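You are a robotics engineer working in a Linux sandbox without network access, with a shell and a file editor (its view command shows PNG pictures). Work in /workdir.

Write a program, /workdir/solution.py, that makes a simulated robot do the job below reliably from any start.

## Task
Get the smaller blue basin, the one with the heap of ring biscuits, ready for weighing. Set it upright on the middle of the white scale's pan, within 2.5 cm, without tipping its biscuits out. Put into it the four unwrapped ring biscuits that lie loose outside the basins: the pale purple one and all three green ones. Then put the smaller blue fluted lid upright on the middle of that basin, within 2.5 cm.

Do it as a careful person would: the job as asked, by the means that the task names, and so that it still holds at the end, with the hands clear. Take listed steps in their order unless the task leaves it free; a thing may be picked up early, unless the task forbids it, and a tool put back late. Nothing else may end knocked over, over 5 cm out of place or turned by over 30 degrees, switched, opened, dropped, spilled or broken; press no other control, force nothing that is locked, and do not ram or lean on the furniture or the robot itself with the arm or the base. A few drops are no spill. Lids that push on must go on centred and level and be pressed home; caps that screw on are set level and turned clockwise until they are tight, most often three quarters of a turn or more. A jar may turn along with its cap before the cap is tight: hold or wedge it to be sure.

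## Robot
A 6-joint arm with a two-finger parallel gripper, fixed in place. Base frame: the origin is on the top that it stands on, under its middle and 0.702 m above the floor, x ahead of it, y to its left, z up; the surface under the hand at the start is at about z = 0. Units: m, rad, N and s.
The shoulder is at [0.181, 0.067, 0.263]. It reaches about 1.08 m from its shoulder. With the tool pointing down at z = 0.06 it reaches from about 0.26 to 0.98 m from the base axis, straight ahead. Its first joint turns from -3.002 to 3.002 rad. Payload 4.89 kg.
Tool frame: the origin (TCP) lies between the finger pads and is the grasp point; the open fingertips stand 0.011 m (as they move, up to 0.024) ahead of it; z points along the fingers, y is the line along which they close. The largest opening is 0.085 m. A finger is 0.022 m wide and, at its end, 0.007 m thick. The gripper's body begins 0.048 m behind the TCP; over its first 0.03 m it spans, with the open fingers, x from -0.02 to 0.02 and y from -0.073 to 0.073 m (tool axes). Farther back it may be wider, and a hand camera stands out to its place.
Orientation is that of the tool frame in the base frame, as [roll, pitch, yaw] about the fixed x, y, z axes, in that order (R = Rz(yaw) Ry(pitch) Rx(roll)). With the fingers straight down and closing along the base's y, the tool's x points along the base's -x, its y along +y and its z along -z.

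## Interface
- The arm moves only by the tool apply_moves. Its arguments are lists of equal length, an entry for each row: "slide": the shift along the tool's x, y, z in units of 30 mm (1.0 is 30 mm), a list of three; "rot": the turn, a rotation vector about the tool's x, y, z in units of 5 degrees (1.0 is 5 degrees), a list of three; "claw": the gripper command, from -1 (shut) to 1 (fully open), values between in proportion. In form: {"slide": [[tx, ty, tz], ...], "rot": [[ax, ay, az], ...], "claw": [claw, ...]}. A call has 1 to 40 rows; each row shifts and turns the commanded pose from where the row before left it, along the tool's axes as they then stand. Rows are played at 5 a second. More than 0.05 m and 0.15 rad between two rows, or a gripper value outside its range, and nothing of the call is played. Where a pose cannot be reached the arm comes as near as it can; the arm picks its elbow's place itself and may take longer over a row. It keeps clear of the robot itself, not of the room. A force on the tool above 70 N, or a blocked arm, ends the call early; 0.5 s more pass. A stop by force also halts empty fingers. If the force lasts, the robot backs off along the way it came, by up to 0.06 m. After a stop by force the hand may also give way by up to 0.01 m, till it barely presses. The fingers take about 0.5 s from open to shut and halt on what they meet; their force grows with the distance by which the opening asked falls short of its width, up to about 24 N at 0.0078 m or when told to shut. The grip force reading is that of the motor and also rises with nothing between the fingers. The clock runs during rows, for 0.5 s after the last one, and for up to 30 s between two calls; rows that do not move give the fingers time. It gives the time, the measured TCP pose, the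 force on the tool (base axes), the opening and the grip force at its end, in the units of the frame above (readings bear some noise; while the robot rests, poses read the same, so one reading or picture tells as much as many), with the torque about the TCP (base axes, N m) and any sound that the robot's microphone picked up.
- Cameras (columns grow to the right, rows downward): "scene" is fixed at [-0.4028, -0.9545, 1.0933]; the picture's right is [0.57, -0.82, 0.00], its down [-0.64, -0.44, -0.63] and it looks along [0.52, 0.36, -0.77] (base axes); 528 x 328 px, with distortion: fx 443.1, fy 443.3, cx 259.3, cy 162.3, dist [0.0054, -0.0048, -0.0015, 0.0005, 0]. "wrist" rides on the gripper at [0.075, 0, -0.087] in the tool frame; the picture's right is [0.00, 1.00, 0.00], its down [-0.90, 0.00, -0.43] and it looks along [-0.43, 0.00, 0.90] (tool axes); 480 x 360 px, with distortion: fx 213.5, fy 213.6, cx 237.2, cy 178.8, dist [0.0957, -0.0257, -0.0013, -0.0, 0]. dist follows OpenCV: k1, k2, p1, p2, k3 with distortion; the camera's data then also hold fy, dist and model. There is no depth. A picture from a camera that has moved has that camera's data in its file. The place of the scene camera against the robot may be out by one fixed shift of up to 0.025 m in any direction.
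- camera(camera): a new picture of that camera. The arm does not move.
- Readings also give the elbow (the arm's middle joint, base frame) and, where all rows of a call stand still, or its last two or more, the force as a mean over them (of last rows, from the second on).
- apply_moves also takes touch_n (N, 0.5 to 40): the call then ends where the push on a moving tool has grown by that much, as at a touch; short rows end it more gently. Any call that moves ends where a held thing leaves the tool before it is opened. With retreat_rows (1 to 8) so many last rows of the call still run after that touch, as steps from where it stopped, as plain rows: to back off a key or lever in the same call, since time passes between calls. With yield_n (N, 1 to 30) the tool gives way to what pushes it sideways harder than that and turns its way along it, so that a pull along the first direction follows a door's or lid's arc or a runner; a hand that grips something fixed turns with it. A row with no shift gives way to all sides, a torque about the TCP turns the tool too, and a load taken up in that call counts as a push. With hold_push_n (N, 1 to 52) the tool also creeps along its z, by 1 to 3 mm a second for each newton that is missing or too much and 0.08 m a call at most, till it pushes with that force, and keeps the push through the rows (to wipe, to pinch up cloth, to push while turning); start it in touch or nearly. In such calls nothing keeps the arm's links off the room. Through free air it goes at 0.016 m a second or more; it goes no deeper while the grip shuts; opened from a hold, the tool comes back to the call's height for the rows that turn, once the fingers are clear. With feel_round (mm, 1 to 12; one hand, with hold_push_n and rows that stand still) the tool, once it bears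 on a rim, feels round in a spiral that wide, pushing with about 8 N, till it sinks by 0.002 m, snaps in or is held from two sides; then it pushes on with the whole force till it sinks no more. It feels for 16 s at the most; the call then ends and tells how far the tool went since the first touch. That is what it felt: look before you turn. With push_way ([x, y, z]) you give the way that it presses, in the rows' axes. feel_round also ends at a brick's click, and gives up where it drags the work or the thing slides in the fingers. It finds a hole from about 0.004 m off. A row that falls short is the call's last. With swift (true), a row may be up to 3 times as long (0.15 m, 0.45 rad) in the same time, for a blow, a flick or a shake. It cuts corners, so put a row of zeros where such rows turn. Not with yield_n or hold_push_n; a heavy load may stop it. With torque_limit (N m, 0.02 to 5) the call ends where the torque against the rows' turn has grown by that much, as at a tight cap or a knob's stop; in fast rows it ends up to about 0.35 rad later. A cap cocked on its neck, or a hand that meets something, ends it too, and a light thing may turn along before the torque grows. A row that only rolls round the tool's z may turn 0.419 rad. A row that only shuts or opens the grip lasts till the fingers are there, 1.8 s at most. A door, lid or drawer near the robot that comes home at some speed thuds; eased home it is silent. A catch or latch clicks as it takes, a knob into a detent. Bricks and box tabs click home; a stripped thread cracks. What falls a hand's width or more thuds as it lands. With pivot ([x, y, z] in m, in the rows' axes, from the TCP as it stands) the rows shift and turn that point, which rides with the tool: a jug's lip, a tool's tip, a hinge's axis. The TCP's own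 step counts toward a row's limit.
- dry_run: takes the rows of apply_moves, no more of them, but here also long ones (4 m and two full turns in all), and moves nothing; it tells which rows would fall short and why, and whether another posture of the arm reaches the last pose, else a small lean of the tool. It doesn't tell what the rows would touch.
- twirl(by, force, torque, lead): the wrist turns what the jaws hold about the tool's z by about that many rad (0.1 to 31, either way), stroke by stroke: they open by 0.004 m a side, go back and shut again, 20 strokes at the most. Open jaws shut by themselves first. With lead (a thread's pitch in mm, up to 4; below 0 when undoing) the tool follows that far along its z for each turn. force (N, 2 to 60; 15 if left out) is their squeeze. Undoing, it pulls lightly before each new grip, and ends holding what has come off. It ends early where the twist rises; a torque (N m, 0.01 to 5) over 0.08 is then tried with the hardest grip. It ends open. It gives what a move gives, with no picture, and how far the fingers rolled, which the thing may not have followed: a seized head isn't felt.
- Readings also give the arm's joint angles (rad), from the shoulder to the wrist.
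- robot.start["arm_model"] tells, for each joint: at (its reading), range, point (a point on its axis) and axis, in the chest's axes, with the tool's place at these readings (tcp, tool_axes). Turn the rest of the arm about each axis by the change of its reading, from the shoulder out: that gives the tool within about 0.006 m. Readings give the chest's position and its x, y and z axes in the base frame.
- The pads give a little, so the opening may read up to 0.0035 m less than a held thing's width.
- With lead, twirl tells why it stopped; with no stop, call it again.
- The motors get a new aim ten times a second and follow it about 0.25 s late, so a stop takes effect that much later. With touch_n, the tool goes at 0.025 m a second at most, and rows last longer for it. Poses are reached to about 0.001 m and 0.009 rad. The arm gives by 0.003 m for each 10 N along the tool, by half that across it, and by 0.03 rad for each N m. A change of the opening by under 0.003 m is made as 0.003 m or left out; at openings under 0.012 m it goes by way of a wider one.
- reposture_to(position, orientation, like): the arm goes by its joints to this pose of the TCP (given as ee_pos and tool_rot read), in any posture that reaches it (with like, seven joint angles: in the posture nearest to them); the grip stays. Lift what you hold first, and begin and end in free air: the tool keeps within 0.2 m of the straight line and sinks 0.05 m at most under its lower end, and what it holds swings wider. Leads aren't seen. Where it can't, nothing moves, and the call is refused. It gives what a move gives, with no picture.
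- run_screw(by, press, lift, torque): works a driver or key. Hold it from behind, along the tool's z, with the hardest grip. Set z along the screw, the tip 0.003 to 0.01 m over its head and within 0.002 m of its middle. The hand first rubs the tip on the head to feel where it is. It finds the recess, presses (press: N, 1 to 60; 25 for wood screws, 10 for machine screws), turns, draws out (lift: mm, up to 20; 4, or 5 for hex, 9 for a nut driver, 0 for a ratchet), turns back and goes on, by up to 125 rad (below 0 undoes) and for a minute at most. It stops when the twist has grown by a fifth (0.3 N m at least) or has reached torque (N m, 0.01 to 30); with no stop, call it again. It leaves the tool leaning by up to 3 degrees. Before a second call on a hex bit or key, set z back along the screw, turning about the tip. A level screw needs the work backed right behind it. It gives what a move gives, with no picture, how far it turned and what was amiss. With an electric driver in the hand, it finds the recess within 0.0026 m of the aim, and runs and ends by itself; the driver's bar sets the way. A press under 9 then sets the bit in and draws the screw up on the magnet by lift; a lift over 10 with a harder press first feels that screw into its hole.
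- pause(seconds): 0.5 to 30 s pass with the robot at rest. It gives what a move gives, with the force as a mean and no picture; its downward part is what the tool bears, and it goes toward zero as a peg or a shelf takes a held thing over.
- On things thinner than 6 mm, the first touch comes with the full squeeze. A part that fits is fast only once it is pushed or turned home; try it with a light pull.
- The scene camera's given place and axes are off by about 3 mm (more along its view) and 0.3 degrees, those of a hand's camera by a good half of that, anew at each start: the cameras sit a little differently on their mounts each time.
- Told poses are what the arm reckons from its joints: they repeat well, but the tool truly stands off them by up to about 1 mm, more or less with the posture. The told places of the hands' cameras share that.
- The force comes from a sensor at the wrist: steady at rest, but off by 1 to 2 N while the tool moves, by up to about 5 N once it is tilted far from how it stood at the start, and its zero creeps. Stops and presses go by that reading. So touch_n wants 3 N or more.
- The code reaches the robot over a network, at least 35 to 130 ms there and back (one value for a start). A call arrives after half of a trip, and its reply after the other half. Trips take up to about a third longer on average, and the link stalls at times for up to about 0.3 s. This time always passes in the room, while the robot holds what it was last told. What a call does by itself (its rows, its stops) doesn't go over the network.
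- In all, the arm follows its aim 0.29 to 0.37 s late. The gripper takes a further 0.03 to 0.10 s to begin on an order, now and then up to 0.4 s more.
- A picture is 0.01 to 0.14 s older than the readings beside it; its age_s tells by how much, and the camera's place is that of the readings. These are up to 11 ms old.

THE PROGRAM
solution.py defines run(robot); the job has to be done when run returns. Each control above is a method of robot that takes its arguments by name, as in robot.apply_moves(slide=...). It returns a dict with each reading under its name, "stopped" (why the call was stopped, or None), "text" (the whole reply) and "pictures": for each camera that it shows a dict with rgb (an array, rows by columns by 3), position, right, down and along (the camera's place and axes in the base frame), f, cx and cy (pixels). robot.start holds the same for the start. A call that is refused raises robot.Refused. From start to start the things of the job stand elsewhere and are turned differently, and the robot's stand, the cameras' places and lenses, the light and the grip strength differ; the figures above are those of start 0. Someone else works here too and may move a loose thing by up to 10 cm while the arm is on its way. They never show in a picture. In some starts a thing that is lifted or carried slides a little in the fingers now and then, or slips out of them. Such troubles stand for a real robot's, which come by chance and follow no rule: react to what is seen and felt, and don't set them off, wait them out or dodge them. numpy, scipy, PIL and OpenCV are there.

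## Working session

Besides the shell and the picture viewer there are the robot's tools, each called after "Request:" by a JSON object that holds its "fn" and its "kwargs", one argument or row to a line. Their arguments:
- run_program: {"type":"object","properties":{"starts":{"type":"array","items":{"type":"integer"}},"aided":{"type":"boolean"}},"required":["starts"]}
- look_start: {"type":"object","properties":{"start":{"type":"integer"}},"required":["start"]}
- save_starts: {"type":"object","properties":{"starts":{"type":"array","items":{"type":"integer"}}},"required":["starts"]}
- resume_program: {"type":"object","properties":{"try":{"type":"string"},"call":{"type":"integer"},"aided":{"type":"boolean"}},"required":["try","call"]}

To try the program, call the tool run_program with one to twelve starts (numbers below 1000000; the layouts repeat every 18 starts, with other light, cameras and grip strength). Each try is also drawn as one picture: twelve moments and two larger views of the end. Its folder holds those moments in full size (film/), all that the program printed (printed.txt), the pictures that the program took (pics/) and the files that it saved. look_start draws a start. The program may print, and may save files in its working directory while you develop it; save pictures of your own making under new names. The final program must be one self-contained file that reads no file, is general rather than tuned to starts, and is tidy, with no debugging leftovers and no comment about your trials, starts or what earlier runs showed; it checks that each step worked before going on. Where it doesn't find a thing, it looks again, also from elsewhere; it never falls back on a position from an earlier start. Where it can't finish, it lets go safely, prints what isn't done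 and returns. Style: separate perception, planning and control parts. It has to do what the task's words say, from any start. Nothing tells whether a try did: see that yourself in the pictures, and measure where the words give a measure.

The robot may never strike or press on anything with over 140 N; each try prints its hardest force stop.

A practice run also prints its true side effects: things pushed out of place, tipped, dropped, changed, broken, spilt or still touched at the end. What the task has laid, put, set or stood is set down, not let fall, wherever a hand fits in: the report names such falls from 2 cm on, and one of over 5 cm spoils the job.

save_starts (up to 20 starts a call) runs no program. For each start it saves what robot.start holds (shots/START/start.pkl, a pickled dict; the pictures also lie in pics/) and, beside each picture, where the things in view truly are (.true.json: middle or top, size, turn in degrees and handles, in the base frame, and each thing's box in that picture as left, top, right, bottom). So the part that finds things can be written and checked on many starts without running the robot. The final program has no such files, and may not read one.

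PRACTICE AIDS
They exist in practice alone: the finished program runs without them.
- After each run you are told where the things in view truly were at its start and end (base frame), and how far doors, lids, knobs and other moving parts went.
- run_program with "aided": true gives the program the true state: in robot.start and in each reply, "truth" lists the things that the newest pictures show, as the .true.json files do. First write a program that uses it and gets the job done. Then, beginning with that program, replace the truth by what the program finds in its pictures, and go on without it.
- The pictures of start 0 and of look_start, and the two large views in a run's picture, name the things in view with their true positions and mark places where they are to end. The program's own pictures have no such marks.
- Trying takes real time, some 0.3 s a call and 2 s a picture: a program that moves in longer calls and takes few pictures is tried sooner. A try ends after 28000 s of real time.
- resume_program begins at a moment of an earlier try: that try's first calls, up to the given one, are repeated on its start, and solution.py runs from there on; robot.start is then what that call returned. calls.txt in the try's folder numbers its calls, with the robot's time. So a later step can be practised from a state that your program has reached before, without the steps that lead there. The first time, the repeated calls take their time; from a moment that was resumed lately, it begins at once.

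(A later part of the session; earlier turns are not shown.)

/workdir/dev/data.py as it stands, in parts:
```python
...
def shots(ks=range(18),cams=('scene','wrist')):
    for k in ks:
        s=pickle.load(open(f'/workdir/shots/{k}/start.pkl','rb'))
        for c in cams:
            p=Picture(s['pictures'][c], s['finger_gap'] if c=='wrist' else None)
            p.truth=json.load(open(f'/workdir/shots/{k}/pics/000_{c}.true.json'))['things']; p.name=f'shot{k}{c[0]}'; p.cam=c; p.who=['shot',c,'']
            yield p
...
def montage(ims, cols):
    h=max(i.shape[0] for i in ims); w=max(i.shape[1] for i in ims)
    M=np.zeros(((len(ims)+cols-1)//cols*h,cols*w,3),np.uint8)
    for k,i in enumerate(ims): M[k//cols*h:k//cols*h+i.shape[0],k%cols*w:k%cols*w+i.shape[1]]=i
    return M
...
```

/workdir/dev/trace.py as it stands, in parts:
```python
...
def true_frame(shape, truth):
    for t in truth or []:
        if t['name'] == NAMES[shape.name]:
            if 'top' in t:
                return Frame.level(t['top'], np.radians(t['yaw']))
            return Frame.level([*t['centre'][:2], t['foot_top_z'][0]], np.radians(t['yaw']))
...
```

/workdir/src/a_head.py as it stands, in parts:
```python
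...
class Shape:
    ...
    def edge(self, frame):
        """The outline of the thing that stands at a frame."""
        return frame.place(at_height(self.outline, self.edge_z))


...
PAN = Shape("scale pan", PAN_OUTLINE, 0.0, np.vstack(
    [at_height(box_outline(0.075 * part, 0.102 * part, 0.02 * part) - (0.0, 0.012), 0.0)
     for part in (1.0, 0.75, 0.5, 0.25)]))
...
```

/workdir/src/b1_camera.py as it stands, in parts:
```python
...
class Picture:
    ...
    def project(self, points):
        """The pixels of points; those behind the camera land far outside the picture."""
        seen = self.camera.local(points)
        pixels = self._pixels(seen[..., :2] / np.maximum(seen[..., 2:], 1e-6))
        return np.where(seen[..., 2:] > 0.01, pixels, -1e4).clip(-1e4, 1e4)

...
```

```bash
cd /workdir && cat src/c_plan.py src/d_control.py
```

```text
# ======================================================================================
# Planning
# ======================================================================================

class Kinematics:
    """The arm in the posture that it starts in: elbow up, wrist short of the tool.

    Tool poses are handled as rows of x, y, z, yaw and the two level parts of the lean.
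    Their yaw is unwound so that a blend of two rows keeps off the last joint's stops.
    """
    STRETCH_RESERVE = 0.009
    ROLL_RESERVE = 0.2

    def __init__(self, start):
        model = start["arm_model"]
        points = np.add(model["point"], start["chest position"])
        tcp = np.add(model["tcp"], start["chest position"])
        left, last_axis = np.array(model["axis"][1]), np.array(model["axis"][6])
        self.base = np.array([points[0, 0], points[0, 1], points[1, 2]])
        self.upper_arm = norm(np.cross(points[3] - points[1], left))
        self.forearm = norm(np.cross(points[4] - points[3], left))
        self.forearm_offset = (points[4] - self.base) @ left
        self.wrist_offset = (points[5] - self.base) @ left
        self.wrist_link = norm(np.cross(points[6] - points[5], last_axis))
        self.hand_length = (tcp - points[5]) @ last_axis
        self.roll_limit = model["range"][6][1] - self.ROLL_RESERVE

    def bearing(self, point):
        """The direction of a point from the first joint."""
        return np.arctan2(point[..., 1] - self.base[1], point[..., 0] - self.base[0])

    def swing(self, wrist):
        """The first joint's angle for a place of the wrist."""
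        distance = np.maximum(norm((wrist - self.base)[..., :2]), self.wrist_offset)
        return self.bearing(wrist) - np.arcsin(self.wrist_offset / distance)

    def encode(self, frame):
        fingers = frame.axes[:, 2]
        lean = fingers[:2] / np.sinc(np.arccos(np.clip(-fingers[2], -1, 1)) / np.pi)
        upright = turn([-lean[1], lean[0], 0]) @ frame.axes
        neutral = self.swing(frame.origin - self.hand_length * fingers) + np.pi
        yaw = neutral + wrapped(np.arctan2(upright[1, 0], upright[0, 0]) - neutral)
        return np.array([*frame.origin, yaw, *lean])

    @staticmethod
    def axes(poses):
        lean = np.stack([poses[..., 5], -poses[..., 4], np.zeros_like(poses[..., 4])], axis=-1)
        return turn(lean) @ turn(poses[..., 3:4] * UP) @ np.diag([1.0, -1.0, -1.0])

    def solve(self, poses):
        """For each pose: whether it is in reach, the last joint's angle, and balls round the links."""
        axes = self.axes(poses)
        fingers = axes[..., 2]
        wrist = poses[:, :3] - self.hand_length * fingers
        swing = self.swing(wrist)
        ahead, left = heading(swing), heading(swing + np.pi / 2)
        link = np.cross(fingers, left)
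        link /= norm(link)[:, None]
        bend = wrist - self.wrist_link * link
        forearm_end = bend - (self.wrist_offset - self.forearm_offset) * left
        out, up = np.sum((bend - self.base) * ahead, axis=1), bend[:, 2] - self.base[2]
        span = np.hypot(out, up)
        cosine = (self.upper_arm ** 2 + span ** 2 - self.forearm ** 2) / (2 * self.upper_arm * span)
        rise = (np.arctan2(up, out) + np.arccos(np.clip(cosine, -1, 1)))[:, None]
        elbow = (self.base + self.forearm_offset * left
                 + self.upper_arm * (np.cos(rise) * ahead + np.sin(rise) * UP))
        plain_roll = swing + np.pi - poses[:, 3]
        roll = np.arctan2(np.sum(link * axes[..., 1], axis=1), -np.sum(link * axes[..., 0], axis=1))
        roll = plain_roll + wrapped(roll - plain_roll)
        in_reach = ((span < self.upper_arm + self.forearm - self.STRETCH_RESERVE) & (out > 0.1)
                    & (span > 0.17) & (np.abs(roll) < self.roll_limit))
        centres = [wrist + 0.05 * fingers, wrist, wrist - 0.02 * fingers, (wrist + bend) / 2, bend,
                   bend - 0.02 * link, (bend + forearm_end) / 2, forearm_end - 0.02 * left]
        centres += [forearm_end + part * (elbow - forearm_end) for part in np.linspace(0, 0.75, 6)]
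        return in_reach, roll, np.stack(centres, axis=1)


LINK_RADIUS = 0.048


def hand_balls(opening):
    """Balls (x, y, z, radius in the tool frame) that cover the gripper and its camera."""
    pad, tip = opening / 2, fingertip_reach(opening)
    finger = [(0.007, pad + 0.004, tip - 0.004, 0.0045), (0.006, pad + 0.005, tip - 0.018, 0.006),
              (0.005, pad + 0.010, tip - 0.034, 0.010), (0.006, pad + 0.020, tip - 0.051, 0.013),
              (0.005, 0.042 + pad / 3, tip - 0.070, 0.015), (0.003, 0.055, -0.068, 0.018)]
    balls = [(sx * x, sy * y, z, radius) for x, y, z, radius in finger for sx in (1, -1) for sy in (1, -1)]
    return np.array(balls + [(0, 0, -0.07, 0.025), (0, 0, -0.11, 0.045), (0, 0, -0.15, 0.048),
                             (0.078, 0, -0.097, 0.025), (0.05, 0, -0.125, 0.02), (-0.045, 0, -0.11, 0.03)])


@dataclass
class Load:
    """A thing in the hand: its frame there, and the tool's frame when it was taken."""
    shape: Shape
    in_hand: Frame
    taken_at: Frame

    def balls(self):
        points = self.in_hand.place(self.shape.shell[::3])
        return np.column_stack([points, np.full(len(points), 0.003)])


class Obstacles:
    """What stands on the table, for asking how near a ball comes to it."""

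    def __init__(self, relief, extra=()):
        self.relief = relief
        self.tree = cKDTree(np.vstack([relief.surface_points(), [[0.0, 0.0, -1.0]], *extra]))

    def distance(self, points):
        near = self.tree.query(points, distance_upper_bound=0.15)[0].clip(max=0.15)
        top = self.relief.height_at(points)
        return np.where((top > 0) & (points[..., 2] < top), -near, near)


class Planner:
    """Chooses poses and paths of the hand that are in reach and clear of the room."""
    LINK_MARGIN = 0.015         # kept by the arm's links on top of the hand's margin
    RISES = np.concatenate([np.arange(0, 0.12, 0.01), np.arange(0.12, 0.42, 0.03)])

    def __init__(self, kinematics):
        self.kinematics = kinematics

    def clearance(self, poses, balls, obstacles):
        """The room left round hand and arm at each pose; minus infinity where it is out of reach."""
        in_reach, _, links = self.kinematics.solve(poses)
        hand = poses[:, None, :3] + balls[:, :3] @ self.kinematics.axes(poses).transpose(0, 2, 1)
        room = np.minimum((obstacles.distance(hand) - balls[:, 3]).min(axis=1),
                          obstacles.distance(links).min(axis=1) - LINK_RADIUS - self.LINK_MARGIN)
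        return np.where(in_reach, room, -np.inf)

    def rank(self, start, options, balls, obstacles, margin):
        """Sort options, each a cost and the frames that it passes, and drop the impossible ones.

        Too little room, much turning and the last joint's stops add to the cost.
        """
        poses = np.array([[self.kinematics.encode(frame) for frame in frames] for _, frames in options])
        room = self.clearance(poses.reshape(-1, 6), balls, obstacles).reshape(len(options), -1).min(axis=1)
        roll = np.abs(self.kinematics.solve(poses.reshape(-1, 6))[1]).reshape(len(options), -1).max(axis=1)
        here = self.kinematics.encode(start)
        turning = np.abs(np.diff(poses[..., 3], prepend=here[3])).sum(axis=1)
        costs = ([cost for cost, _ in options] + 5 * np.clip(1 - room / margin, 0, None) + 0.04 * roll ** 2
                 + 0.15 * turning + 0.5 * norm(poses[:, 0, :3] - here[:3]))
        return [options[k][1] for k in np.argsort(costs) if room[k] > 0]

    def route(self, start, goal, balls, obstacles, margin, carrying=False):
        """A path of poses that rises just enough to clear what lies between two frames.

        A load stays low, and over bare table where a modest detour allows it.
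        """
        first, last = self.kinematics.encode(start), self.kinematics.encode(goal)
        chord = last - first
        count = int(max(norm(chord[:3]) / 0.02, norm(chord[3:]) / 0.1, 1)) + 1
        parts = np.linspace(0, 1, count + 1)[:, None]
        sideways = np.array([-chord[1], chord[0], 0, 0, 0, 0])
        ends = self.clearance(np.array([first, last]), balls, obstacles).clip(0, margin) - 1e-6
        best = None
        for bow in (0, 0.12, -0.12, 0.24, -0.24, 0.36, -0.36):
            line = first + parts * chord + bow * 4 * parts * (1 - parts) * sideways
            if carrying:
                line[1:-1, 2] = min(first[2], last[2])
            along = np.concatenate([[0], np.cumsum(norm(np.diff(line[:, :2], axis=0)))])
            wanted = np.minimum(margin, np.minimum(ends[0] + along, ends[1] + along[-1] - along))
            path = self._raised(line, along, wanted, balls, obstacles)
            if path is None:
                continue
            rise = np.mean(path[:, 2] - line[:, 2])
            cost = along[-1] + 2 * rise + 2 * carrying * obstacles.relief.crowding(line[:, :2]).mean()
            if best is None or cost < best[0]:
                best = cost, np.vstack([first, path, last])
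            if not carrying and rise < 0.005:
                break
        return None if best is None else best[1]

    def _raised(self, line, along, wanted, balls, obstacles):
        """The line with each pose raised till it has the wanted room, evened out to gentle slopes."""
        need = np.full(len(line), np.nan)
        need[[0, -1]] = 0
        for rise in self.RISES:
            left = np.flatnonzero(np.isnan(need))
            if not len(left):
                break
            room = self.clearance(line[left] + rise * np.eye(6)[2], balls, obstacles)
            need[left[room >= wanted[left]]] = rise
        if np.isnan(need).any():
            return None
        heights = line[:, 2] + ndimage.maximum_filter1d(need, 3)
        path = line.copy()
        path[:, 2] = (heights - np.abs(along[:, None] - along)).max(axis=1)
        return path if self.kinematics.solve(path)[0][1:-1].all() else None

    def view_options(self, target, height, baseline):
        """Pairs of tool frames, side by side, from which the hand camera looks down at a target."""
        above_axis = np.radians(13)
        options = []
        for yaw in self.kinematics.bearing(target) + np.pi + np.radians(np.arange(-120, 121, 30)):
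            for slant in np.radians([0, 10, 20, 30, 40]):
                frame = hand_frame(np.zeros(3), yaw, CAMERA_SLANT - above_axis - slant)
                camera = target + height * (np.tan(slant) * heading(yaw) + UP)
                frame = frame.shifted(camera - frame.place(CAMERA_PLACE))
                sides = [frame.shifted(way * baseline / 2 * frame.axes[:, 1]) for way in (1, -1)]
                options += [(3 * slant ** 2, sides), (3 * slant ** 2, sides[::-1])]
        return options

    @staticmethod
    def ring_options(ring):
        """Ways to take a ring by its outside, from the hover frame down to the gripping frame.

        The hand leans only about the line along which it shuts, so the pads stay upright,
        and the lower corner of the fingertips ends just over the table.
        """
        options = []
        for pitch in np.radians([0, 8, -8, 16, -16, 24, -24, 32, -32, 38, -38]):
            sine, cosine = abs(np.sin(pitch)), np.cos(pitch)
            across = min(0.012 * sine, 0.006)
            behind_tip = (RING.edge_z - 0.002 - (0.011 - across) * sine) / cosine
            contact = [np.sign(pitch) * -across, 0, fingertip_reach(2 * RING_RADIUS) - behind_tip]
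            for yaw in np.radians(np.arange(0, 360, 15)):
                frame = hand_frame(np.zeros(3), yaw, pitch)
                grip = frame.shifted(ring.place(RING.edge_z * UP) - frame.place(contact))
                options.append((4 * pitch ** 2, [grip.backed_off(0.05), grip.backed_off(0.025),
                                                 grip.shifted(0.03 * UP), grip]))
        return options

    @staticmethod
    def basin_options(basin, pan):
        """Ways to pinch a long wall and set the basin along the scale.

        The outer fingertip props the wall from under the flange, so the basin cannot droop.
        Each way goes through the hover frame, the gripping frame and the frame at the scale.
        """
        options = []
        for way in (1, -1):
            pinch = hand_frame(BASIN_PINCH, way * np.pi / 2, roll=way * BASIN_PINCH_LEAN)
            for wall in (Frame.level(np.zeros(3), 0), HALF_TURN):
                for berth in (pan, pan @ HALF_TURN):
                    grip = basin @ wall @ pinch
                    options.append((0, [grip.backed_off(0.06), grip, berth @ wall @ pinch]))
        return options

    @staticmethod
    def lid_options(lid, basin):
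        """Ways to take the lid's knob and seat the lid, through the same three frames."""
        knob = (LID_DOME_Z + fingertip_reach(LID_KNOB_WIDTH)) * UP
        seat = basin.shifted(BASIN_LEDGE_Z * basin.axes[:, 2])
        options = []
        for quarter in range(4):
            pinch = hand_frame(knob, quarter * np.pi / 2)
            for berth in (seat, seat @ HALF_TURN):
                options.append((0.5 * (quarter % 2), [(lid @ pinch).backed_off(0.06), lid @ pinch, berth @ pinch]))
        return options

    @staticmethod
    def way_out(lid, basin):
        """The level shift that takes the lid out from under the basin's flange."""
        away = (lid.origin - basin.origin) * (1, 1, 0)
        for shift in np.arange(0, 0.1, 0.004)[:, None] * away / max(norm(away), 1e-6):
            if outside_box(basin.local(LID.edge(lid) + shift), BASIN.halves).min() > 0.01:
                return shift
        return np.zeros(3)

    @staticmethod
    def resting_options(here, taken_at):
        """Ways to set a load down between here and where it was taken, the nearer the better."""
        options = []
        for part in np.linspace(0, 1, 11):
            bend = Rotation.from_matrix(taken_at.axes @ here.axes.T).as_rotvec()
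            place = taken_at.origin + (1 - part) * (here.origin - taken_at.origin) * (1, 1, 0)
            rest = Frame(place + 0.012 * UP, turn(part * bend) @ here.axes)
            options.append((3 * part, [rest.shifted(0.04 * UP), rest]))
        return options

    @staticmethod
    def drop_options(basin, heap, ring_in_hand):
        """Ways to set a held ring down on the heap; the lower it comes to lie, the better."""
        pad = RING_RADIUS + 0.005
        tips = [(x, y, fingertip_reach(2 * RING_RADIUS)) for x in (-0.008, 0.008) for y in (-pad, pad)]
        options = []
        for way in (1, -1):
            for along in np.linspace(-0.05, 0.05, 11):
                lean = way * np.clip(6 * (abs(along) - 0.02), 0, None) * np.sign(along)
                hand = hand_frame(np.zeros(3), np.arccos(way), roll=lean)
                ring = hand @ ring_in_hand
                lowest = np.vstack([ring.place(RING.shell), hand.place(tips)])
                middle = ring.place(RING.edge_z * UP)
                for across in np.linspace(-0.027, 0.027, 7):
                    shift = np.array([across - middle[0], along - middle[1], 0])
                    floor = np.maximum(heap.height_at(lowest + shift), BASIN_FLOOR_Z)
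                    rest = hand.shifted(shift + UP * (np.max(floor - lowest[:, 2]) + 0.002))
                    over = rest.shifted(UP * (BASIN_RIM_Z + 0.02 - rest.origin[2] - lowest[:, 2].min()))
                    options.append((150 * (rest.origin[2] + middle[2]) + 2 * lean ** 2, [basin @ over, basin @ rest]))
        return options


# ======================================================================================
# Control
# ======================================================================================

class Arm:
    """Turns paths of poses into rows of apply_moves, always from the measured pose."""
    SLIDE_UNIT = 0.03
    TURN_UNIT = np.radians(5)
    TURN_STEP = 0.135
    MOST_ROWS = 40
    ROWS_A_LEG = 8
    STILL = ([0.0, 0.0, 0.0], [0.0, 0.0, 0.0])

    def __init__(self, robot, kinematics):
        self.robot = robot
        self.kinematics = kinematics
        self.reading = robot.start
        self.opening = WIDEST_OPENING       # as last asked
        self.held_width = None              # the gap when something was gripped

    @property
    def frame(self):
        axes = Rotation.from_euler("xyz", self.reading["tool_rot"]).as_matrix()
        return Frame(np.array(self.reading["ee_pos"], float), axes)

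    @property
    def gap(self):
        return self.reading["finger_gap"]

    def picture(self, camera="wrist"):
        return Picture(self.robot.camera(camera=camera)["pictures"][camera],
                       self.gap if camera == "wrist" else None)

    def line(self, *frames):
        """The path from where the tool is through the frames."""
        return np.array([self.kinematics.encode(frame) for frame in (self.frame, *frames)])

    def can_follow(self, path):
        """Ask the robot, which also knows its own body, whether the path is in reach."""
        rows = self._rows(path, 0.06, 0.3)
        if len(rows) > self.MOST_ROWS:
            rows = self._rows(path, 0.06 * len(rows) / 30, 0.3 * len(rows) / 30)
        try:
            return "every row is in reach" in self.robot.dry_run(**self._arguments(rows))["text"]
        except self.robot.Refused:
            return False

    def follow(self, path, step=0.045):
        """Go along a path through free air, and make sure that the tool has arrived."""
        stop = self._play(self._rows(path, step, self.TURN_STEP, ease=True) + [self.STILL])
        if stop or norm(self.frame.origin - path[-1, :3]) > 0.012:
            raise Setback(f"the arm did not arrive ({stop or 'it fell short'})")

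    def carry(self, path, step):
        """Follow a path leg by leg, and make sure after each that the load sits as it did."""
        along = np.concatenate([[0], np.cumsum(self._efforts(path, step, self.TURN_STEP))])
        legs = np.minimum(along / along[-1], 0.999) * np.ceil(along[-1] / self.ROWS_A_LEG) // 1
        for leg in np.unique(legs[1:]):
            self.follow(np.vstack([self.line(), path[1:][legs[1:] == leg]]), step)
            before, self.held_width = self.held_width, self.gap
            if abs(self.gap - before) > 0.002:
                raise Setback("what is held has slid in the fingers")

    def go(self, *frames, step=0.03):
        self.follow(self.line(*frames), step)

    def feel_toward(self, frame, step=0.0025):
        """Go slowly toward a frame, up to the first touch; return the distance that was left."""
        self._play(self._rows(self.line(frame), step, 0.05), touch_n=3.0)
        return norm(self.frame.origin - frame.origin)

    def open(self, opening):
        self.held_width = None
        self._set_fingers(opening)

    def grip_firmly(self, width):
        """Shut the fingers on a rigid part, which must turn out to be about this wide."""
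        self._set_fingers(0.0)
        self._confirm_grip(width)

    def grip_gently(self, width):
        """Shut the fingers on something brittle step by step, till it keeps them apart."""
        for shortfall in (0.002, 0.005, 0.008):
            self._set_fingers(width - shortfall)
            if self._blocked():
                break
        self._confirm_grip(width)

    def _blocked(self):
        return self.gap > self.opening + 0.0016

    def _confirm_grip(self, width):
        if not self._blocked() or abs(self.gap - width) > 0.006:
            raise Setback(f"the fingers stopped at {self.gap:.3f} m instead of {width:.3f} m")
        self.held_width = self.gap

    def _set_fingers(self, opening):
        self.opening = opening
        self._play([self.STILL] * 2)

    @staticmethod
    def _efforts(path, step, turn_step):
        """How many rows it takes from each pose of a path to the next."""
        moves = np.diff(path, axis=0)
        return np.maximum(norm(moves[:, :3]) / step, (np.abs(moves[:, 3]) + norm(moves[:, 4:])) / turn_step) + 1e-9

    def _rows(self, path, step, turn_step, ease=False):
        """Cut a path into rows of even length, with a gentler first and last one if wanted."""
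        along = np.concatenate([[0], np.cumsum(self._efforts(path, step, turn_step))])
        shares = np.ones(max(1, int(np.ceil(along[-1] - 0.8 * ease))))
        if ease:
            shares = np.concatenate([[0.5], shares, [0.3]])
        marks = np.concatenate([[0], np.cumsum(shares)]) * along[-1] / shares.sum()
        poses = np.column_stack([np.interp(marks, along, column) for column in path.T])
        axes = self.kinematics.axes(poses)
        slides = np.einsum("nij,ni->nj", axes[:-1], np.diff(poses[:, :3], axis=0))
        turns = Rotation.from_matrix(axes[:-1].transpose(0, 2, 1) @ axes[1:]).as_rotvec()
        return list(zip((slides / self.SLIDE_UNIT).tolist(), (turns / self.TURN_UNIT).tolist()))

    def _arguments(self, rows):
        claw = float(np.clip(2 * self.opening / WIDEST_OPENING - 1, -1, 1))
        return {"slide": [slide for slide, _ in rows], "rot": [rot for _, rot in rows],
                "claw": [claw] * len(rows)}

    def _play(self, rows, **options):
        """Play rows till they end or the robot stops them; return why it did, or None."""
        for first in range(0, len(rows), self.MOST_ROWS):
            try:
                self.reading = self.robot.apply_moves(**self._arguments(rows[first:first + self.MOST_ROWS]), **options)
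            except self.robot.Refused as refusal:
                raise Setback(f"a move was refused ({refusal})") from refusal
            stop = self.reading["stopped"]
            if self.held_width and (self.gap < (self.held_width + self.opening) / 2 or "left the tool" in (stop or "")):
                self.held_width = None
                raise Setback("what was held slipped out of the fingers")
            if stop:
                return stop
        return None
```

```bash
cd /workdir && cat src/e_job.py dev/trace.py
```

```text
class Pilot:
    """Takes the hand to the best of a step's options, clear of what is known of the table."""
    TRAVEL_MARGIN = 0.025
    CARRY_MARGIN = 0.018

    def __init__(self, arm, planner, table):
        self.arm = arm
        self.planner = planner
        self.table = table

    def reach(self, options, margin, without=(), load=None):
        """Go to the first frame of the best option that is wholly in reach; return its frames.

        The things in `without` are left out of account for the options themselves. On the
        way there they count, unless the hand has a load.
        """
        balls = hand_balls(self.arm.gap)
        at_work = Obstacles(self.table.relief, self.table.solids(*without))
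        if load:
            balls, on_the_way, room = np.vstack([balls, load.balls()]), at_work, self.CARRY_MARGIN
        else:
            on_the_way, room = Obstacles(self.table.relief, self.table.solids()), self.TRAVEL_MARGIN
        for frames in self.planner.rank(self.arm.frame, options, balls, at_work, margin)[:12]:
            path = self.planner.route(self.arm.frame, frames[0], balls, on_the_way, room, bool(load))
            if path is not None and self.arm.can_follow(np.vstack([path, self.arm.line(*frames)[1:]])):
                if load:
                    self.arm.carry(path, step=0.035 if load.shape is RING else 0.025)
                else:
                    self.arm.follow(path)
                return frames
        raise Setback("there is no clear way for the arm")


# ======================================================================================
# The job
# ======================================================================================

class Scout:
    """Moves the hand camera about to find things, and keeps the table's record up to date."""
    HIGH = 0.5          # the camera's height for an overview, which clears all on the table
    CLOSE = 0.27

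    def __init__(self, arm, planner, pilot, table):
        self.arm = arm
        self.planner = planner
        self.pilot = pilot
        self.table = table
        self.overviewed = []

    def survey(self, wanted):
        """Map the surroundings of everything that the job needs before the hand goes low."""
        self._look_at_scene()
        raised = self.arm.line(self.arm.frame.shifted(UP * (self.HIGH - 0.1 - self.arm.frame.origin[2])))
        if raised[1, 2] > raised[0, 2] and self.arm.can_follow(raised):
            self.arm.follow(raised)
        self.find(PAN, self.HIGH)
        rings = [ring for colour, count in wanted.items() for ring in self.table.likely_rings([colour])[:count]]
        places = [ring.frame.origin for ring in rings] + [frame.origin for frame in self.table.places.values()]
        while places:
            places.sort(key=lambda place: -norm(place - self.arm.frame.origin))
            self._map_around(places.pop())

    def find(self, shape, height=CLOSE):
        """The frame of a thing, from a look of its own or after a search, unless that is known."""
        if shape in self.table.checked:
            return self.table.places[shape]
        for _ in self._wider_looks(self.table.places.get(shape)):
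            guess = self.table.places.get(shape)
            if guess is None:
                continue
            if height < self.HIGH:
                self._map_around(guess.origin)
            pictures = self._take_pair(guess.origin, height)
            frame = locate(shape, pictures, guess)
            if frame is None:
                del self.table.places[shape]
                self._map(pictures, guess.origin, height)
                continue
            self.table.note(shape, frame)
            points, noise = self._map(pictures, guess.origin, height)
            if shape is BASIN:
                self.table.heap = Heap.seen(frame, pictures[0], points, noise)
            self.table.checked.add(shape)
            return frame
        raise Unfinished(f"the {shape.name} was not found")

    def find_ring(self, colours):
        """A loose, unwrapped ring of one of the colours from a close look, after a search if need be."""
        first_guess = next((ring.frame for ring in self.table.likely_rings(colours)), None)
        for _ in self._wider_looks(first_guess):
            while guesses := self.table.likely_rings(colours):
                ring = self._check_ring(guesses[0])
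                if ring:
                    return ring
        raise Unfinished(f"no loose {' or '.join(colours)} ring biscuit was found")

    def glance(self, shape, guess, load=None):
        """A thing's frame from where the hand is, past its load if it has one, or None."""
        picture = self.arm.picture()
        if load:
            picture.hide((self.arm.frame @ load.in_hand).place(load.shape.shell), 5)
        return locate(shape, [picture], guess)

    def glance_at_ring(self, ring):
        """The ring as seen from where the hand is, or None."""
        found = find_rings([self.arm.picture()], ring.frame.origin[2])
        found = [other for other in found if other.colour == ring.colour and other.distance(ring.frame.origin) < 0.012]
        return found[0] if found else None

    def _check_ring(self, guess):
        place = guess.frame.origin
        self._map_around(place)
        pictures = self._take_pair(place, self.CLOSE)
        self._map(pictures, place, self.CLOSE)
        self.table.rings = [ring for ring in self.table.rings if ring is not guess]
        found = find_rings(pictures)
        self.table.note_rings(found, pictures)
        near = [ring for ring in found if ring in self.table.rings and ring.distance(place) < 0.05]
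        self.table.passed_over += [ring.frame.origin for ring in near if not ring.bare]
        near = [ring for ring in near if ring.bare and ring.colour == guess.colour]
        return min(near, key=lambda ring: ring.distance(place), default=None)

    def _wider_looks(self, last_seen):
        """Yield at once, and then after each of a series of ever wider looks round a frame."""
        yield
        middle = (last_seen or self.table.places.get(BASIN) or self.arm.frame).origin * (1, 1, 0)
        self._overview(middle)
        yield
        self._look_at_scene()
        yield
        for place in middle + 0.3 * heading(np.arange(6) * np.pi / 3):
            if 0.3 < norm(place - self.planner.kinematics.base * (1, 1, 0)) < 1.0:
                try:
                    self._overview(place)
                except Setback:
                    continue
                yield

    def _look_at_scene(self):
        self._note_all([self.arm.picture("scene")])

    def _map_around(self, place):
        """Take an overview of a place, and of furniture near it, unless there is one already."""
        if all(norm((place - done)[:2]) > 0.18 for done in self.overviewed):
            self._overview(place * (1, 1, 0))
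        furniture = self.table.relief.nearest_furniture(place, 0.25)
        if furniture is not None and all(norm((furniture - done)[:2]) > 0.12 for done in self.overviewed):
            self._overview(furniture)

    def _overview(self, target):
        self._map(self._take_pair(target, self.HIGH), target, self.HIGH)

    def _take_pair(self, target, height):
        """Two pictures of a place, taken side by side."""
        options = self.planner.view_options(target, height, baseline=0.02 + 0.08 * height)
        _, beside = self.pilot.reach(options, margin=0.04)
        first = self.arm.picture()
        self.arm.go(beside)
        return [first, self.arm.picture()]

    def _map(self, pictures, target, height):
        """Add a pair to the relief, and an overview's things to the record; return its points."""
        if height >= self.HIGH:
            self.overviewed.append(target)
            self._note_all(pictures)
        points, noise = stereo_points(*pictures)
        self.table.absorb(pictures[0], points, noise)
        return points, noise

    def _note_all(self, pictures):
        for shape in (PAN, BASIN, LID):
            if shape not in self.table.checked and (frame := locate(shape, pictures, self.table.places.get(shape))):
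                self.table.note(shape, frame)
        self.table.note_rings(find_rings(pictures), pictures)


class Handler:
    """Takes things up and sets them down again, by sight and by touch."""
    LIFT = 0.028                # of a load over what it is taken from or set on
    BASIN_OPENING = 0.042
    LID_OPENING = LID_KNOB_WIDTH + 0.02
    RING_OPENING = 2 * RING_RADIUS + 0.02

    def __init__(self, arm, planner, pilot, scout, table):
        self.arm = arm
        self.planner = planner
        self.pilot = pilot
        self.scout = scout
        self.table = table
        self.load = None

    def set_basin_on_pan(self):
        basin, pan = self.table.places[BASIN], self.table.places[PAN]
        self.arm.open(self.BASIN_OPENING)
        _, grip, berth = self.pilot.reach(self.planner.basin_options(basin, pan), 0.006, without=[BASIN])
        self._take(BASIN, grip, BASIN_PINCH_WIDTH)
        self.arm.carry(self.arm.line(self.arm.frame.shifted(self.LIFT * UP)), step=0.012)
        self.scout.glance(BASIN, self.arm.frame @ self.load.in_hand)
        self.arm.picture("scene")
        self.pilot.reach([(0, [berth.shifted(self.LIFT * UP)])], 0.01, [BASIN, self.table.heap], self.load)
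        self.scout.glance(PAN, pan, self.load)
        self.arm.picture("scene")
        self._set_down(berth, self.BASIN_OPENING)

    def take_ring(self, ring):
        self.arm.open(self.RING_OPENING)
        grip = self.pilot.reach(self.planner.ring_options(ring.frame), 0.012, without=[ring])[-1]
        seen = self.scout.glance_at_ring(ring)
        if seen is None:
            raise Setback("the ring biscuit is not where it was")
        grip = grip.shifted((seen.frame.origin - ring.frame.origin) * (1, 1, 0))
        self.arm.go(grip.backed_off(0.018))
        if self.arm.feel_toward(grip.backed_off(-0.012)) > 0.016:
            raise Setback("the fingers met something over the table")
        swing = fingertip_reach(2 * RING_RADIUS) - fingertip_reach(self.RING_OPENING)
        self.arm.go(self.arm.frame.backed_off(swing + 0.0025))
        self.arm.grip_gently(2 * RING_RADIUS)
        self.table.rings.remove(ring)
        self.load = Load(RING, grip.inverse() @ seen.frame, self.arm.frame)

    def lay_ring_in_basin(self):
        self.arm.go(self.arm.frame.shifted(self.LIFT * UP), step=0.015)
        for _ in range(3):
            basin = self.table.places[BASIN]
            options = self.planner.drop_options(basin, self.table.heap.relief, self.load.in_hand)
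            over, rest = self.pilot.reach(options, 0.006, [self.table.heap], self.load)
            seen = self.scout.glance(BASIN, basin, self.load)
            if seen is None or norm((seen.origin - basin.origin)[:2]) < 0.006:
                break
            self.table.note(BASIN, seen)
        self.arm.go(rest.shifted(0.02 * UP), step=0.02)
        self.arm.feel_toward(rest.shifted(-0.01 * UP), step=0.002)
        self._release(self.arm.gap + 0.008)
        self.arm.go(over)

    def put_lid_on_basin(self):
        lid, basin = self.table.places[LID], self.table.places[BASIN]
        self.arm.open(self.LID_OPENING)
        _, grip, seat = self.pilot.reach(self.planner.lid_options(lid, basin), 0.006, without=[LID])
        self._take(LID, grip, LID_KNOB_WIDTH)
        start, way_out = self.arm.frame, self.planner.way_out(lid, basin)
        over = seat.shifted(self.LIFT * UP)
        self.arm.go(start.shifted(0.045 * UP), start.shifted(0.06 * UP + way_out),
                    start.shifted((over.origin[2] - start.origin[2]) * UP + way_out), step=0.015)
        self.scout.glance(LID, self.arm.frame @ self.load.in_hand)
        self.pilot.reach([(0, [over])], 0.01, [LID], self.load)
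        self.scout.glance(BASIN, basin, self.load)
        self.table.checked.discard(BASIN)
        self._set_down(seat, self.LID_OPENING)

    def let_go(self):
        """Set what is held down on bare table, let go and draw back."""
        for move in (self._carry_to_bare_table, self._lower, self._draw_back):
            try:
                move()
            except Setback as setback:
                print(f"While letting go, {setback}.")

    def _take(self, shape, grip, width):
        """From the hover frame, look once more and grip the thing."""
        planned_for = self.table.places[shape]
        seen = self.scout.glance(shape, planned_for)
        self.table.note(shape, seen or planned_for)
        if seen is None or norm(seen.origin - planned_for.origin) > 0.015:
            raise Setback(f"the {shape.name} is not where it was")
        grip = seen @ planned_for.inverse() @ grip
        self.arm.go(grip.backed_off(0.03))
        if self.arm.feel_toward(grip, step=0.004) > 0.005:
            raise Setback(f"the fingers met something on their way to the {shape.name}")
        self.arm.grip_firmly(width)
        self.load = Load(shape, grip.inverse() @ seen, self.arm.frame)

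    def _set_down(self, frame, opening):
        """Lower the load till it is borne, let go and draw back."""
        self.arm.feel_toward(frame.shifted(-0.012 * UP))
        self._release(opening)
        self.arm.go(self.arm.frame.backed_off(0.06))

    def _release(self, opening):
        """Open the fingers, and record where the load is to be looked for."""
        load, self.load = self.load, None
        if load:
            frame = self.arm.frame @ load.in_hand
            foot = frame.origin * (1, 1, 1 if self.arm.held_width else 0)
            self.table.note_let_go(load.shape, Frame.level(foot, frame.yaw))
        self.arm.open(opening)

    def _carry_to_bare_table(self):
        if self.arm.held_width:
            self.arm.go(self.arm.frame.shifted(0.04 * UP), step=0.015)
            sagging = self.arm.frame.inverse() @ (self.arm.frame @ self.load.in_hand).shifted(-0.04 * UP)
            without = [self.load.shape] + [self.table.heap] * (self.load.shape is BASIN)
            self.pilot.reach(self.planner.resting_options(self.arm.frame, self.load.taken_at), 0.01, without,
                             Load(self.load.shape, sagging, self.load.taken_at))

    def _lower(self):
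        if self.arm.held_width:
            self.arm.feel_toward(self.arm.frame.shifted(-self.arm.frame.origin[2] * UP), step=0.004)

    def _draw_back(self):
        self._release(min(max(self.arm.gap + 0.012, self.BASIN_OPENING), WIDEST_OPENING))
        self.arm.go(self.arm.frame.backed_off(0.05))


class Job:
    """Works at the first step that a look shows to be undone, till there is none."""
    MOST_ROUNDS = 30
    CENTRED = 0.012             # well within what the task allows

    def __init__(self, robot):
        kinematics = Kinematics(robot.start)
        arm, planner = Arm(robot, kinematics), Planner(kinematics)
        self.table = Table()
        pilot = Pilot(arm, planner, self.table)
        self.scout = Scout(arm, planner, pilot, self.table)
        self.handler = Handler(arm, planner, pilot, self.scout, self.table)
        self.wanted = {"purple": 1, "green": 3}
        self.on_its_way = None      # the last ring's colour and the heap before it, till it is counted

    def carry_out(self):
        steps = [("find the scale", self._has_surveyed, lambda: self.scout.survey(self.wanted)),
                 ("set the basin on the scale", self._basin_is_on_scale, self.handler.set_basin_on_pan),
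                 ("put the loose biscuits into the basin", self._rings_are_in, self._add_ring),
                 ("put the lid on the basin", self._lid_is_on, self.handler.put_lid_on_basin)]
        first_open, reason = 0, "too many attempts failed"
        for _ in range(self.MOST_ROUNDS):
            try:
                for first_open, (_, is_done, do) in enumerate(steps):
                    if not is_done():
                        do()
                        break
                else:
                    print("The job is done.")
                    return
            except Setback as setback:
                print(f"Looking again, as {setback}.")
                self.handler.let_go()
                self.table.relief.distrust()
            except Unfinished as unfinished:
                reason = unfinished
                self.handler.let_go()
                break
        print(f"Stopped, as {reason}. Not done: {'; '.join(step[0] for step in steps[first_open:])}.")

    def _has_surveyed(self):
        return PAN in self.table.checked

    def _basin_is_on_scale(self):
        return stands_on(self.scout.find(BASIN), self.table.places[PAN], self.CENTRED)

    def _rings_are_in(self):
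        if self.on_its_way:
            self._count_ring(*self.on_its_way)
            self.on_its_way = None
        return not any(self.wanted.values())

    def _add_ring(self):
        ring = self.scout.find_ring([colour for colour, count in self.wanted.items() if count])
        self.handler.take_ring(ring)
        self.on_its_way = ring.colour, self.table.heap
        self.table.checked.discard(BASIN)
        self.handler.lay_ring_in_basin()

    def _count_ring(self, colour, heap_before):
        """Count a ring that was let go in the basin, or fell into it; any other is to be looked for."""
        frame = self.table.ring_let_go
        beyond_mouth = outside_box(self.table.places[BASIN].local(frame.origin), BASIN_MOUTH)
        laid_in = beyond_mouth < 0 and frame.origin[2] > 0
        if laid_in or beyond_mouth < 0.1 and self.table.heap.has_grown(heap_before):
            self.wanted[colour] -= 1
        else:
            self.table.rings.append(Ring(frame, colour, doubt=-1))

    def _lid_is_on(self):
        return stands_on(self.scout.find(LID), self.table.places[BASIN].shifted(BASIN_LEDGE_Z * UP), 0.005)


def stands_on(thing, support, within):
    """Whether a thing stands upright on the middle of a support."""
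    offset = thing.origin - support.origin
    return norm(offset[:2]) < within and abs(offset[2]) < 0.012 and thing.tilt < np.radians(5)


def run(robot):
    Job(robot).carry_out()


# ---- development wrapper (not part of the final program) ----
import pickle, time, traceback
NAMES = {"basin": "small serving basin", "lid": "small fluted lid", "scale pan": "scale pan"}
def true_frame(shape, truth):
    for t in truth or []:
        if t['name'] == NAMES[shape.name]:
            if 'top' in t:
                return Frame.level(t['top'], np.radians(t['yaw']))
            return Frame.level([*t['centre'][:2], t['foot_top_z'][0]], np.radians(t['yaw']))
LOG = []
class Spy:
    def __init__(self, robot):
        self.robot = robot; self.start = robot.start; self.Refused = robot.Refused; self.n = 0; self.last = robot.start
    def apply_moves(self, **k):
        r = self.last = self.robot.apply_moves(**k); self.n += 1
        who = [f.name for f in traceback.extract_stack()[:-1] if f.name not in ('_play', '_set_fingers', 'run', 'carry_out', '<module>')][-3:]
        LOG.append(f"{self.n} t={r['time']:.1f} {'>'.join(who)} rows={len(k['slide'])} p={np.round(r['ee_pos'],4).tolist()} rpy={np.round(np.degrees(r['tool_rot'])).tolist()} F={r['force']} T={r['wrist_torque']} gap={r['finger_gap']} sq={r['finger_force']} {r['stopped'] or ''} {r.get('sound','')}")
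        return r
    def dry_run(self, **k):
        r = self.robot.dry_run(**k); self.n += 1
        if 'every row is in reach' not in r['text']: LOG.append(f"{self.n} DRY {r['text'][:300]}")
        return r
    def camera(self, camera):
        r = self.robot.camera(camera=camera); self.n += 1
        self.truth = r.get('truth')
        who = [f.name for f in traceback.extract_stack()[:-2]][-3:]
        pickle.dump(dict(picture=r['pictures'][camera], camera=camera, truth=self.truth, gap=self.last['finger_gap'], who=who,
                         ee_pos=self.last['ee_pos'], tool_rot=self.last['tool_rot']), open(f'p{self.n:03d}.pkl', 'wb'))
        LOG.append(f"{self.n} picture {camera} {who}")
        return r
_picture = Arm.picture
def picture(self, camera="wrist"):
    p = _picture(self, camera); p.truth = self.robot.truth; return p
Arm.picture = picture
_locate = locate
def locate(shape, pictures, *a, **k):
    t0 = time.process_time(); f = _locate(shape, pictures, *a, **k); t = true_frame(shape, pictures[-1].truth)
    text = f"   locate {shape.name} ({time.process_time()-t0:.1f}s): " + (f"{np.round(f.origin,4)} yaw {np.degrees(f.yaw):.1f} tilt {np.degrees(f.tilt):.1f}" if f else "None")
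    if f and t: text += f" err {np.round(1000*(f.origin-t.origin),1)} dyaw {np.degrees(wrapped(f.yaw-t.yaw,np.pi)):.1f}"
    elif t: text += f" (true {t.origin})"
    LOG.append(text); return f
_find_rings = find_rings
def find_rings(pictures, *a, **k):
    t0 = time.process_time(); found = _find_rings(pictures, *a, **k)
    LOG.append(f"   rings ({time.process_time()-t0:.1f}s): " + ', '.join(f"{r.colour[0]} {np.round(r.frame.origin,3)} {r.doubt:.2f}" for r in found)); return found
_print = print
def print(*a):
    _print(*a); LOG.append('PRINT ' + ' '.join(map(str, a)))
_run = run
def run(robot):
    spy = Spy(robot)
    try:
        _run(spy)
    finally:
        open('log.txt', 'w').write('\n'.join(LOG) + '\n')
        _print('calls', spy.n, 'time', spy.last['time'], 'cpu', round(time.process_time(), 1))
```

```bash
cd /workdir && cat dev/data.py dev/test_locate.py dev/replay.py dev/mock.py dev/montage.py
```

```text
import sys, glob, pickle, json, numpy as np, cv2
sys.path.insert(0,'/workdir')
from solution import *
def load(f):
    d=pickle.load(open(f,'rb')); p=Picture(d['picture'], d['gap'] if d['camera']=='wrist' else None)
    p.truth=d['truth']; p.who=d['who']; p.d=d; p.n=int(f[-7:-4]); p.name=f.replace('/workdir/','').replace('runs/','')[:-4]; p.cam=d['camera']; return p
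def shots(ks=range(18),cams=('scene','wrist')):
    for k in ks:
        s=pickle.load(open(f'/workdir/shots/{k}/start.pkl','rb'))
        for c in cams:
            p=Picture(s['pictures'][c], s['finger_gap'] if c=='wrist' else None)
            p.truth=json.load(open(f'/workdir/shots/{k}/pics/000_{c}.true.json'))['things']; p.name=f'shot{k}{c[0]}'; p.cam=c; p.who=['shot',c,'']
            yield p
def groups(pattern):
    for d in sorted(glob.glob('/workdir/runs/'+pattern)):
        ps=[load(f) for f in sorted(glob.glob(d+'/p*.pkl'))]; i=0
        while i<len(ps):
            n=2 if ps[i].who[1] in('_scan','_take_pair') and i+1<len(ps) and ps[i+1].n==ps[i].n+2 else 1
            if ps[i].truth is not None: yield ps[i:i+n]
            i+=n
def montage(ims, cols):
    h=max(i.shape[0] for i in ims); w=max(i.shape[1] for i in ims)
    M=np.zeros(((len(ims)+cols-1)//cols*h,cols*w,3),np.uint8)
    for k,i in enumerate(ims): M[k//cols*h:k//cols*h+i.shape[0],k%cols*w:k%cols*w+i.shape[1]]=i
    return M
def crop(p,c,half=0.045,n=96):
    u=np.linspace(-half,half,n); P=np.stack(np.broadcast_arrays(c[0]+u[:,None],c[1]+u[None],c[2]),-1)
    return cv2.remap(p.rgb,p.project(P).astype(np.float32),None,cv2.INTER_CUBIC)[:,:,::-1].copy()
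import sys,time; sys.path.insert(0,'/workdir/dev')
from data import *
import solution as S
rng=np.random.default_rng(0)
def tests(mode,pattern):
    if mode=='scene':
        for p in shots(cams=('scene',)):
            for sh in (PAN,BASIN,LID): yield sh,[p],False
        return
    for g in groups(pattern):
        w=g[0].who
        if mode=='high' and (w[0] in('_map_around','_overview') or w[0]=='find' and g[0].camera.origin[2]>0.48):
            for sh in (PAN,BASIN,LID): yield sh,g,False
        if mode=='close' and w[0]=='find' and g[0].camera.origin[2]<0.48:
            for sh in (BASIN,LID):
                t=true_frame(sh,g[-1].truth)
                if t and norm(g[0].project(t.origin)-(240,130))<60: yield sh,g,True
        if mode=='glance' and w[1]=='glance':
            for sh in (PAN,BASIN,LID):
                t=true_frame(sh,g[-1].truth)
                if t and norm((t.origin-g[0].d['ee_pos'])[:2])<0.12: yield sh,g,True
mode=sys.argv[1]; pattern=sys.argv[2] if len(sys.argv)>2 else '0[01][28]_*'
bad=[]; errs={}
for sh,g,guided in tests(mode,pattern):
    t=true_frame(sh,g[-1].truth); near=None
    held=None
    if mode=='glance' and g[0].gap_held if False else False: pass
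    if mode=='glance':
        b,l=true_frame(BASIN,g[0].truth),true_frame(LID,g[0].truth)
        free0=g[0].free.copy()
        if sh is PAN:
            if g[0].who[0]!='set_basin_on_pan': continue
            g[0].hide(b.place(BASIN.shell),5)
        if sh is BASIN and l and l.origin[2]>0.08: g[0].hide(l.place(LID.shell),5)
    if guided: near=t@Frame.level([*rng.normal(0,0.004,2),rng.normal(0,0.002)],rng.normal(0,0.04))
    t0=time.process_time(); f=S._locate(sh,g,near); dt=time.process_time()-t0
    F=FINDERS[sh]; m=F._match(g,f) if f else 0; mt=F._match(g,F._fit(g,t)) if t else 0; vis=g[0].shows(sh.edge(t)).mean() if t else 0
    if mode=='glance': g[0].free=free0
    line=f"{g[0].name:22s} {g[0].who[0][:12]:12s} {sh.name:9s} {dt:.1f}s match {m:.2f} (true {mt:.2f} vis {vis:.2f})"
    ok=False
    if f and t:
        e=1000*(f.origin-t.origin); dy=np.degrees(wrapped(f.yaw-t.yaw,F.period)); line+=f" err {np.round(e,1)} yaw {dy:.1f} tilt {np.degrees(f.tilt):.1f}"
        ok=norm(e)<(40 if mode=='scene' else 9 if mode=='high' else 5) and abs(dy)<2.5 and f.tilt<0.07 and m>0.62
        errs.setdefault((sh.name,g[0].who[0]),[]).append([*e,dy,np.degrees(f.tilt),m,dt])
    elif f: line+=f" FALSE at {np.round(f.origin,3)}"
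    else: ok=vis<0.7 and not guided; line+=' none'
    if not ok or '-v' in sys.argv:
        print(line); im=g[0].rgb[:,:,::-1].copy()
        for fr,col in ((t,(0,255,0)),(f,(0,0,255))):
            if fr:
                for q in g[0].project(sh.edge(fr)): cv2.circle(im,tuple(int(v*16) for v in q),10,col,-1,cv2.LINE_AA,4)
        cv2.putText(im,g[0].name+' '+sh.name,(5,15),0,.5,(0,255,255),1); bad.append(im)
for k,v in errs.items():
    v=np.array(v); print(k,len(v),'mean',np.round(v.mean(0),2),'sd',np.round(v.std(0),2),'min match',v[:,5].min().round(2))
if bad: cv2.imwrite(f'/tmp/bad_{mode}.png',montage(bad[:12],3))
import sys, glob, pickle, numpy as np, cv2
sys.path.insert(0,'/workdir')
from solution import *
def load(f):
    d=pickle.load(open(f,'rb')); p=Picture(d['picture'], d['gap'] if d['camera']=='wrist' else None); p.truth=d['truth']; p.who=d['who']; p.d=d; p.n=int(f[-7:-4]); return p
def replay(run_dir,k,upto):
    start=pickle.load(open(f'/workdir/shots/{k%18}/start.pkl','rb'))
    kin=Kinematics(start); T=Table()
    ps=[load(f) for f in sorted(glob.glob(run_dir+'/p*.pkl')) if int(f[-7:-4])<=upto]; i=0
    while i<len(ps):
        p=ps[i]
        if p.who[1] in('_scan','_take_pair'):
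            pair=ps[i:i+2]; i+=2
            for sh in (PAN,BASIN,LID):
                f=true_frame(sh,pair[1].truth)
                if f and (sh not in T.places or (sh is BASIN and p.who[0]=='find')): T.note(sh,f)
            pts,noise=stereo_points(*pair); T.absorb(pair[0],pts,noise)
            if p.who[0]=='find' and BASIN in T.places and pair[0].shows(T.places[BASIN].origin): T.heap=Heap.seen(T.places[BASIN],pair[0],pts,noise)
        else:
            i+=1
            if p.d['camera']=='scene':
                for sh in (PAN,BASIN,LID):
                    f=true_frame(sh,p.truth)
                    if f and sh not in T.places: T.note(sh,f)
    return kin,T
def draw(T,centre,half=90,scale=5,top=0.35,marks=()):
    H=T.relief.heights; c=T.relief._cells(centre); sl=np.s_[c[0]-half:c[0]+half,c[1]-half:c[1]+half]
    im=cv2.applyColorMap((H[sl]/top*255).clip(0,255).astype(np.uint8),cv2.COLORMAP_TURBO); im[np.isinf(T.relief.noise[sl])]=90
    im=cv2.resize(im,None,fx=scale,fy=scale,interpolation=0)
    px=lambda q:(int(((q[1]+1.3)/.005-c[1]+half)*scale),int(((q[0]+1.3)/.005-c[0]+half)*scale))
    for sh,f in T.places.items():
        for q in sh.edge(f): cv2.circle(im,px(q),1,(255,255,255),-1)
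    for q,r in marks:
        cv2.circle(im,px(q),int(r/.005*scale),(255,0,255),1); cv2.putText(im,f'{q[2]:.2f}',px(q),0,.4,(255,255,255),1)
    return im
def tool(p,rpy): return Frame(np.array(p,float),Rotation.from_euler('xyz',np.radians(rpy)).as_matrix())
"""kinematic mock: catches crashes and planning dead ends, no physics"""
import sys, os, pickle, json, copy, numpy as np, time
from scipy.spatial.transform import Rotation as Rot
sys.path.insert(0,'/workdir')
import solution as S
class Refused(Exception): pass
class Mock:
    Refused=Refused
    def __init__(s,k):
        s.start=pickle.load(open(f'/workdir/shots/{k}/start.pkl','rb'))
        s.things=[t for t in json.load(open(f'/workdir/shots/{k}/pics/000_scene.true.json'))['things']]
        s.p=np.array(s.start['ee_pos']); s.R=Rot.from_euler('xyz',s.start['tool_rot']).as_matrix()
        s.gap=.085; s.t=0; s.held=None; s.kin=S.Kinematics(s.start)
    def reading(s,stop=None):
        return dict(time=s.t,ee_pos=s.p.copy(),tool_rot=Rot.from_matrix(s.R).as_euler('xyz'),force=0,wrist_torque=0,finger_gap=s.gap,finger_force=0,stopped=stop,text='')
    def dry_run(s,slide,rot,claw): 
        assert len(slide)<=40
        return dict(text='every row is in reach')
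    def apply_moves(s,slide,rot,claw,touch_n=None):
        assert 1<=len(slide)<=40
        want=(claw[-1]+1)*.0425; stop=None
        for sl,ro in zip(slide,rot):
            assert np.linalg.norm(sl)*.03<=.05 and np.linalg.norm(ro)*np.radians(5)<=.15,(sl,ro)
            d=s.R@np.array(sl)*.03; R2=s.R@Rot.from_rotvec(np.array(ro)*np.radians(5)).as_matrix(); s.t+=.2
            if s.held:
                t=s.held; c=s.p+d+R2@s.R.T@(np.array(t['centre'])-s.p); dz=c[2]-t['centre'][2]
                t['centre']=list(c); t['foot_top_z']=[z+dz for z in t['foot_top_z']]
                M=R2@s.R.T; t['yaw']+=np.degrees(np.arctan2(M[1,0],M[0,0]))
            s.p=s.p+d; s.R=R2
            if touch_n:
                if s.held and s.held['foot_top_z'][0]<={'small serving basin':.043,'small fluted lid':.104}.get(s.held['name'],.06): stop='touch';break
                if not s.held and s.p[2]<.02: stop='touch';break
        s.t+=.6
        if s.held and want>s.gap: s.held=None
        if not s.held:
            if want<s.gap:
                for t in s.things:
                    w={'small serving basin':(.015,.085),'small fluted lid':(.026,.04),'ring biscuit':(t.get('size',[0])[0]-.001,.025)}.get(t['name'])
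                    if w and np.linalg.norm(np.array(t['centre'])-s.p)<w[1] and want<w[0]<s.gap+.001: s.held=t; want=w[0]; break
            s.gap=want
        return s.reading(stop)
    def camera(s,camera):
        p=copy.deepcopy(s.start['pictures'][camera])
        if camera=='wrist':
            R0=Rot.from_euler('xyz',s.start['tool_rot']).as_matrix(); M=s.R@R0.T
            p['position']=s.p+M@(p['position']-s.start['ee_pos'])
            for a in ('right','down','along'): p[a]=M@p[a]
            p['rgb']=np.zeros_like(p['rgb'])
        th=[t for t in s.things if t['name']!='ring biscuit' or t['centre'][2]<.0145 and not any(b['name']=='small serving basin' and 0 for b in s.things)]
        return dict(pictures={camera:p},truth=copy.deepcopy(th))
os.makedirs('/tmp/mock',exist_ok=True); os.chdir('/tmp/mock')
for k in map(int,sys.argv[1:]):
    m=Mock(k); b=[t for t in m.things if t['name']=='small serving basin'][0]
    m.things=[t for t in m.things if t['name']!='ring biscuit' or np.linalg.norm(np.subtract(t['centre'],b['centre'])[:2])>.085]
    S.LOG.clear(); print('start',k); S.run(m); os.replace('log.txt',f'log{k}.txt')
import sys, pickle, numpy as np, cv2
def montage(ims, cols):
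    h=max(i.shape[0] for i in ims); w=max(i.shape[1] for i in ims)
    rows=(len(ims)+cols-1)//cols
    M=np.zeros((rows*h,cols*w,3),np.uint8)
    for k,i in enumerate(ims): M[k//cols*h:k//cols*h+i.shape[0],k%cols*w:k%cols*w+i.shape[1]]=i
    return M
if __name__=='__main__':
    d=sys.argv[1]; ims=[]
    for n in sys.argv[2:]:
        p=pickle.load(open(f'{d}/p{int(n):03d}.pkl','rb'))
        im=p['picture']['rgb'][:,:,::-1].copy(); cv2.putText(im,n,(5,20),0,.6,(0,255,255),2); ims.append(im)
    cv2.imwrite('/tmp/m.png',montage(ims,3))
```

View /workdir/start0/pics/000_scene.png

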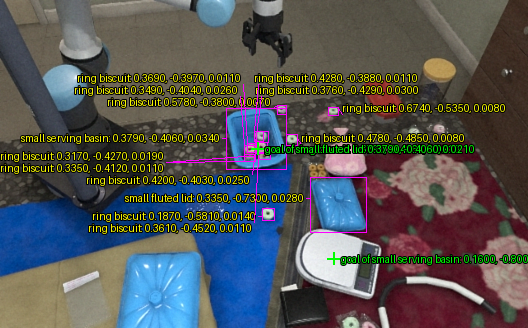

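```bash
cd /workdir && cat > /tmp/a.py <<'E'
import sys; sys.path.insert(0,'/workdir/dev')
from data import *
ims=[]
for p in list(shots(cams=('scene',)))[:12]:
    t=true_frame(PAN,p.truth)
    c=p.project(t.origin).astype(int)
    im=p.rgb[max(0,c[1]-45):c[1]+45,max(0,c[0]-55):c[0]+55,::-1].copy()
    im=cv2.resize(im,None,fx=3,fy=3,interpolation=cv2.INTER_CUBIC)
    for q in p.project(PAN.edge(t))[::3]:
        cv2.circle(im,(int((q[0]-max(0,c[0]-55)+.5)*3),int((q[1]-max(0,c[1]-45)+.5)*3)),1,(0,0,255),-1)
    ims.append(im)
cv2.imwrite('/tmp/m.png',montage(ims,4))
E
python3 /tmp/a.py
```

```text
(no output)
```

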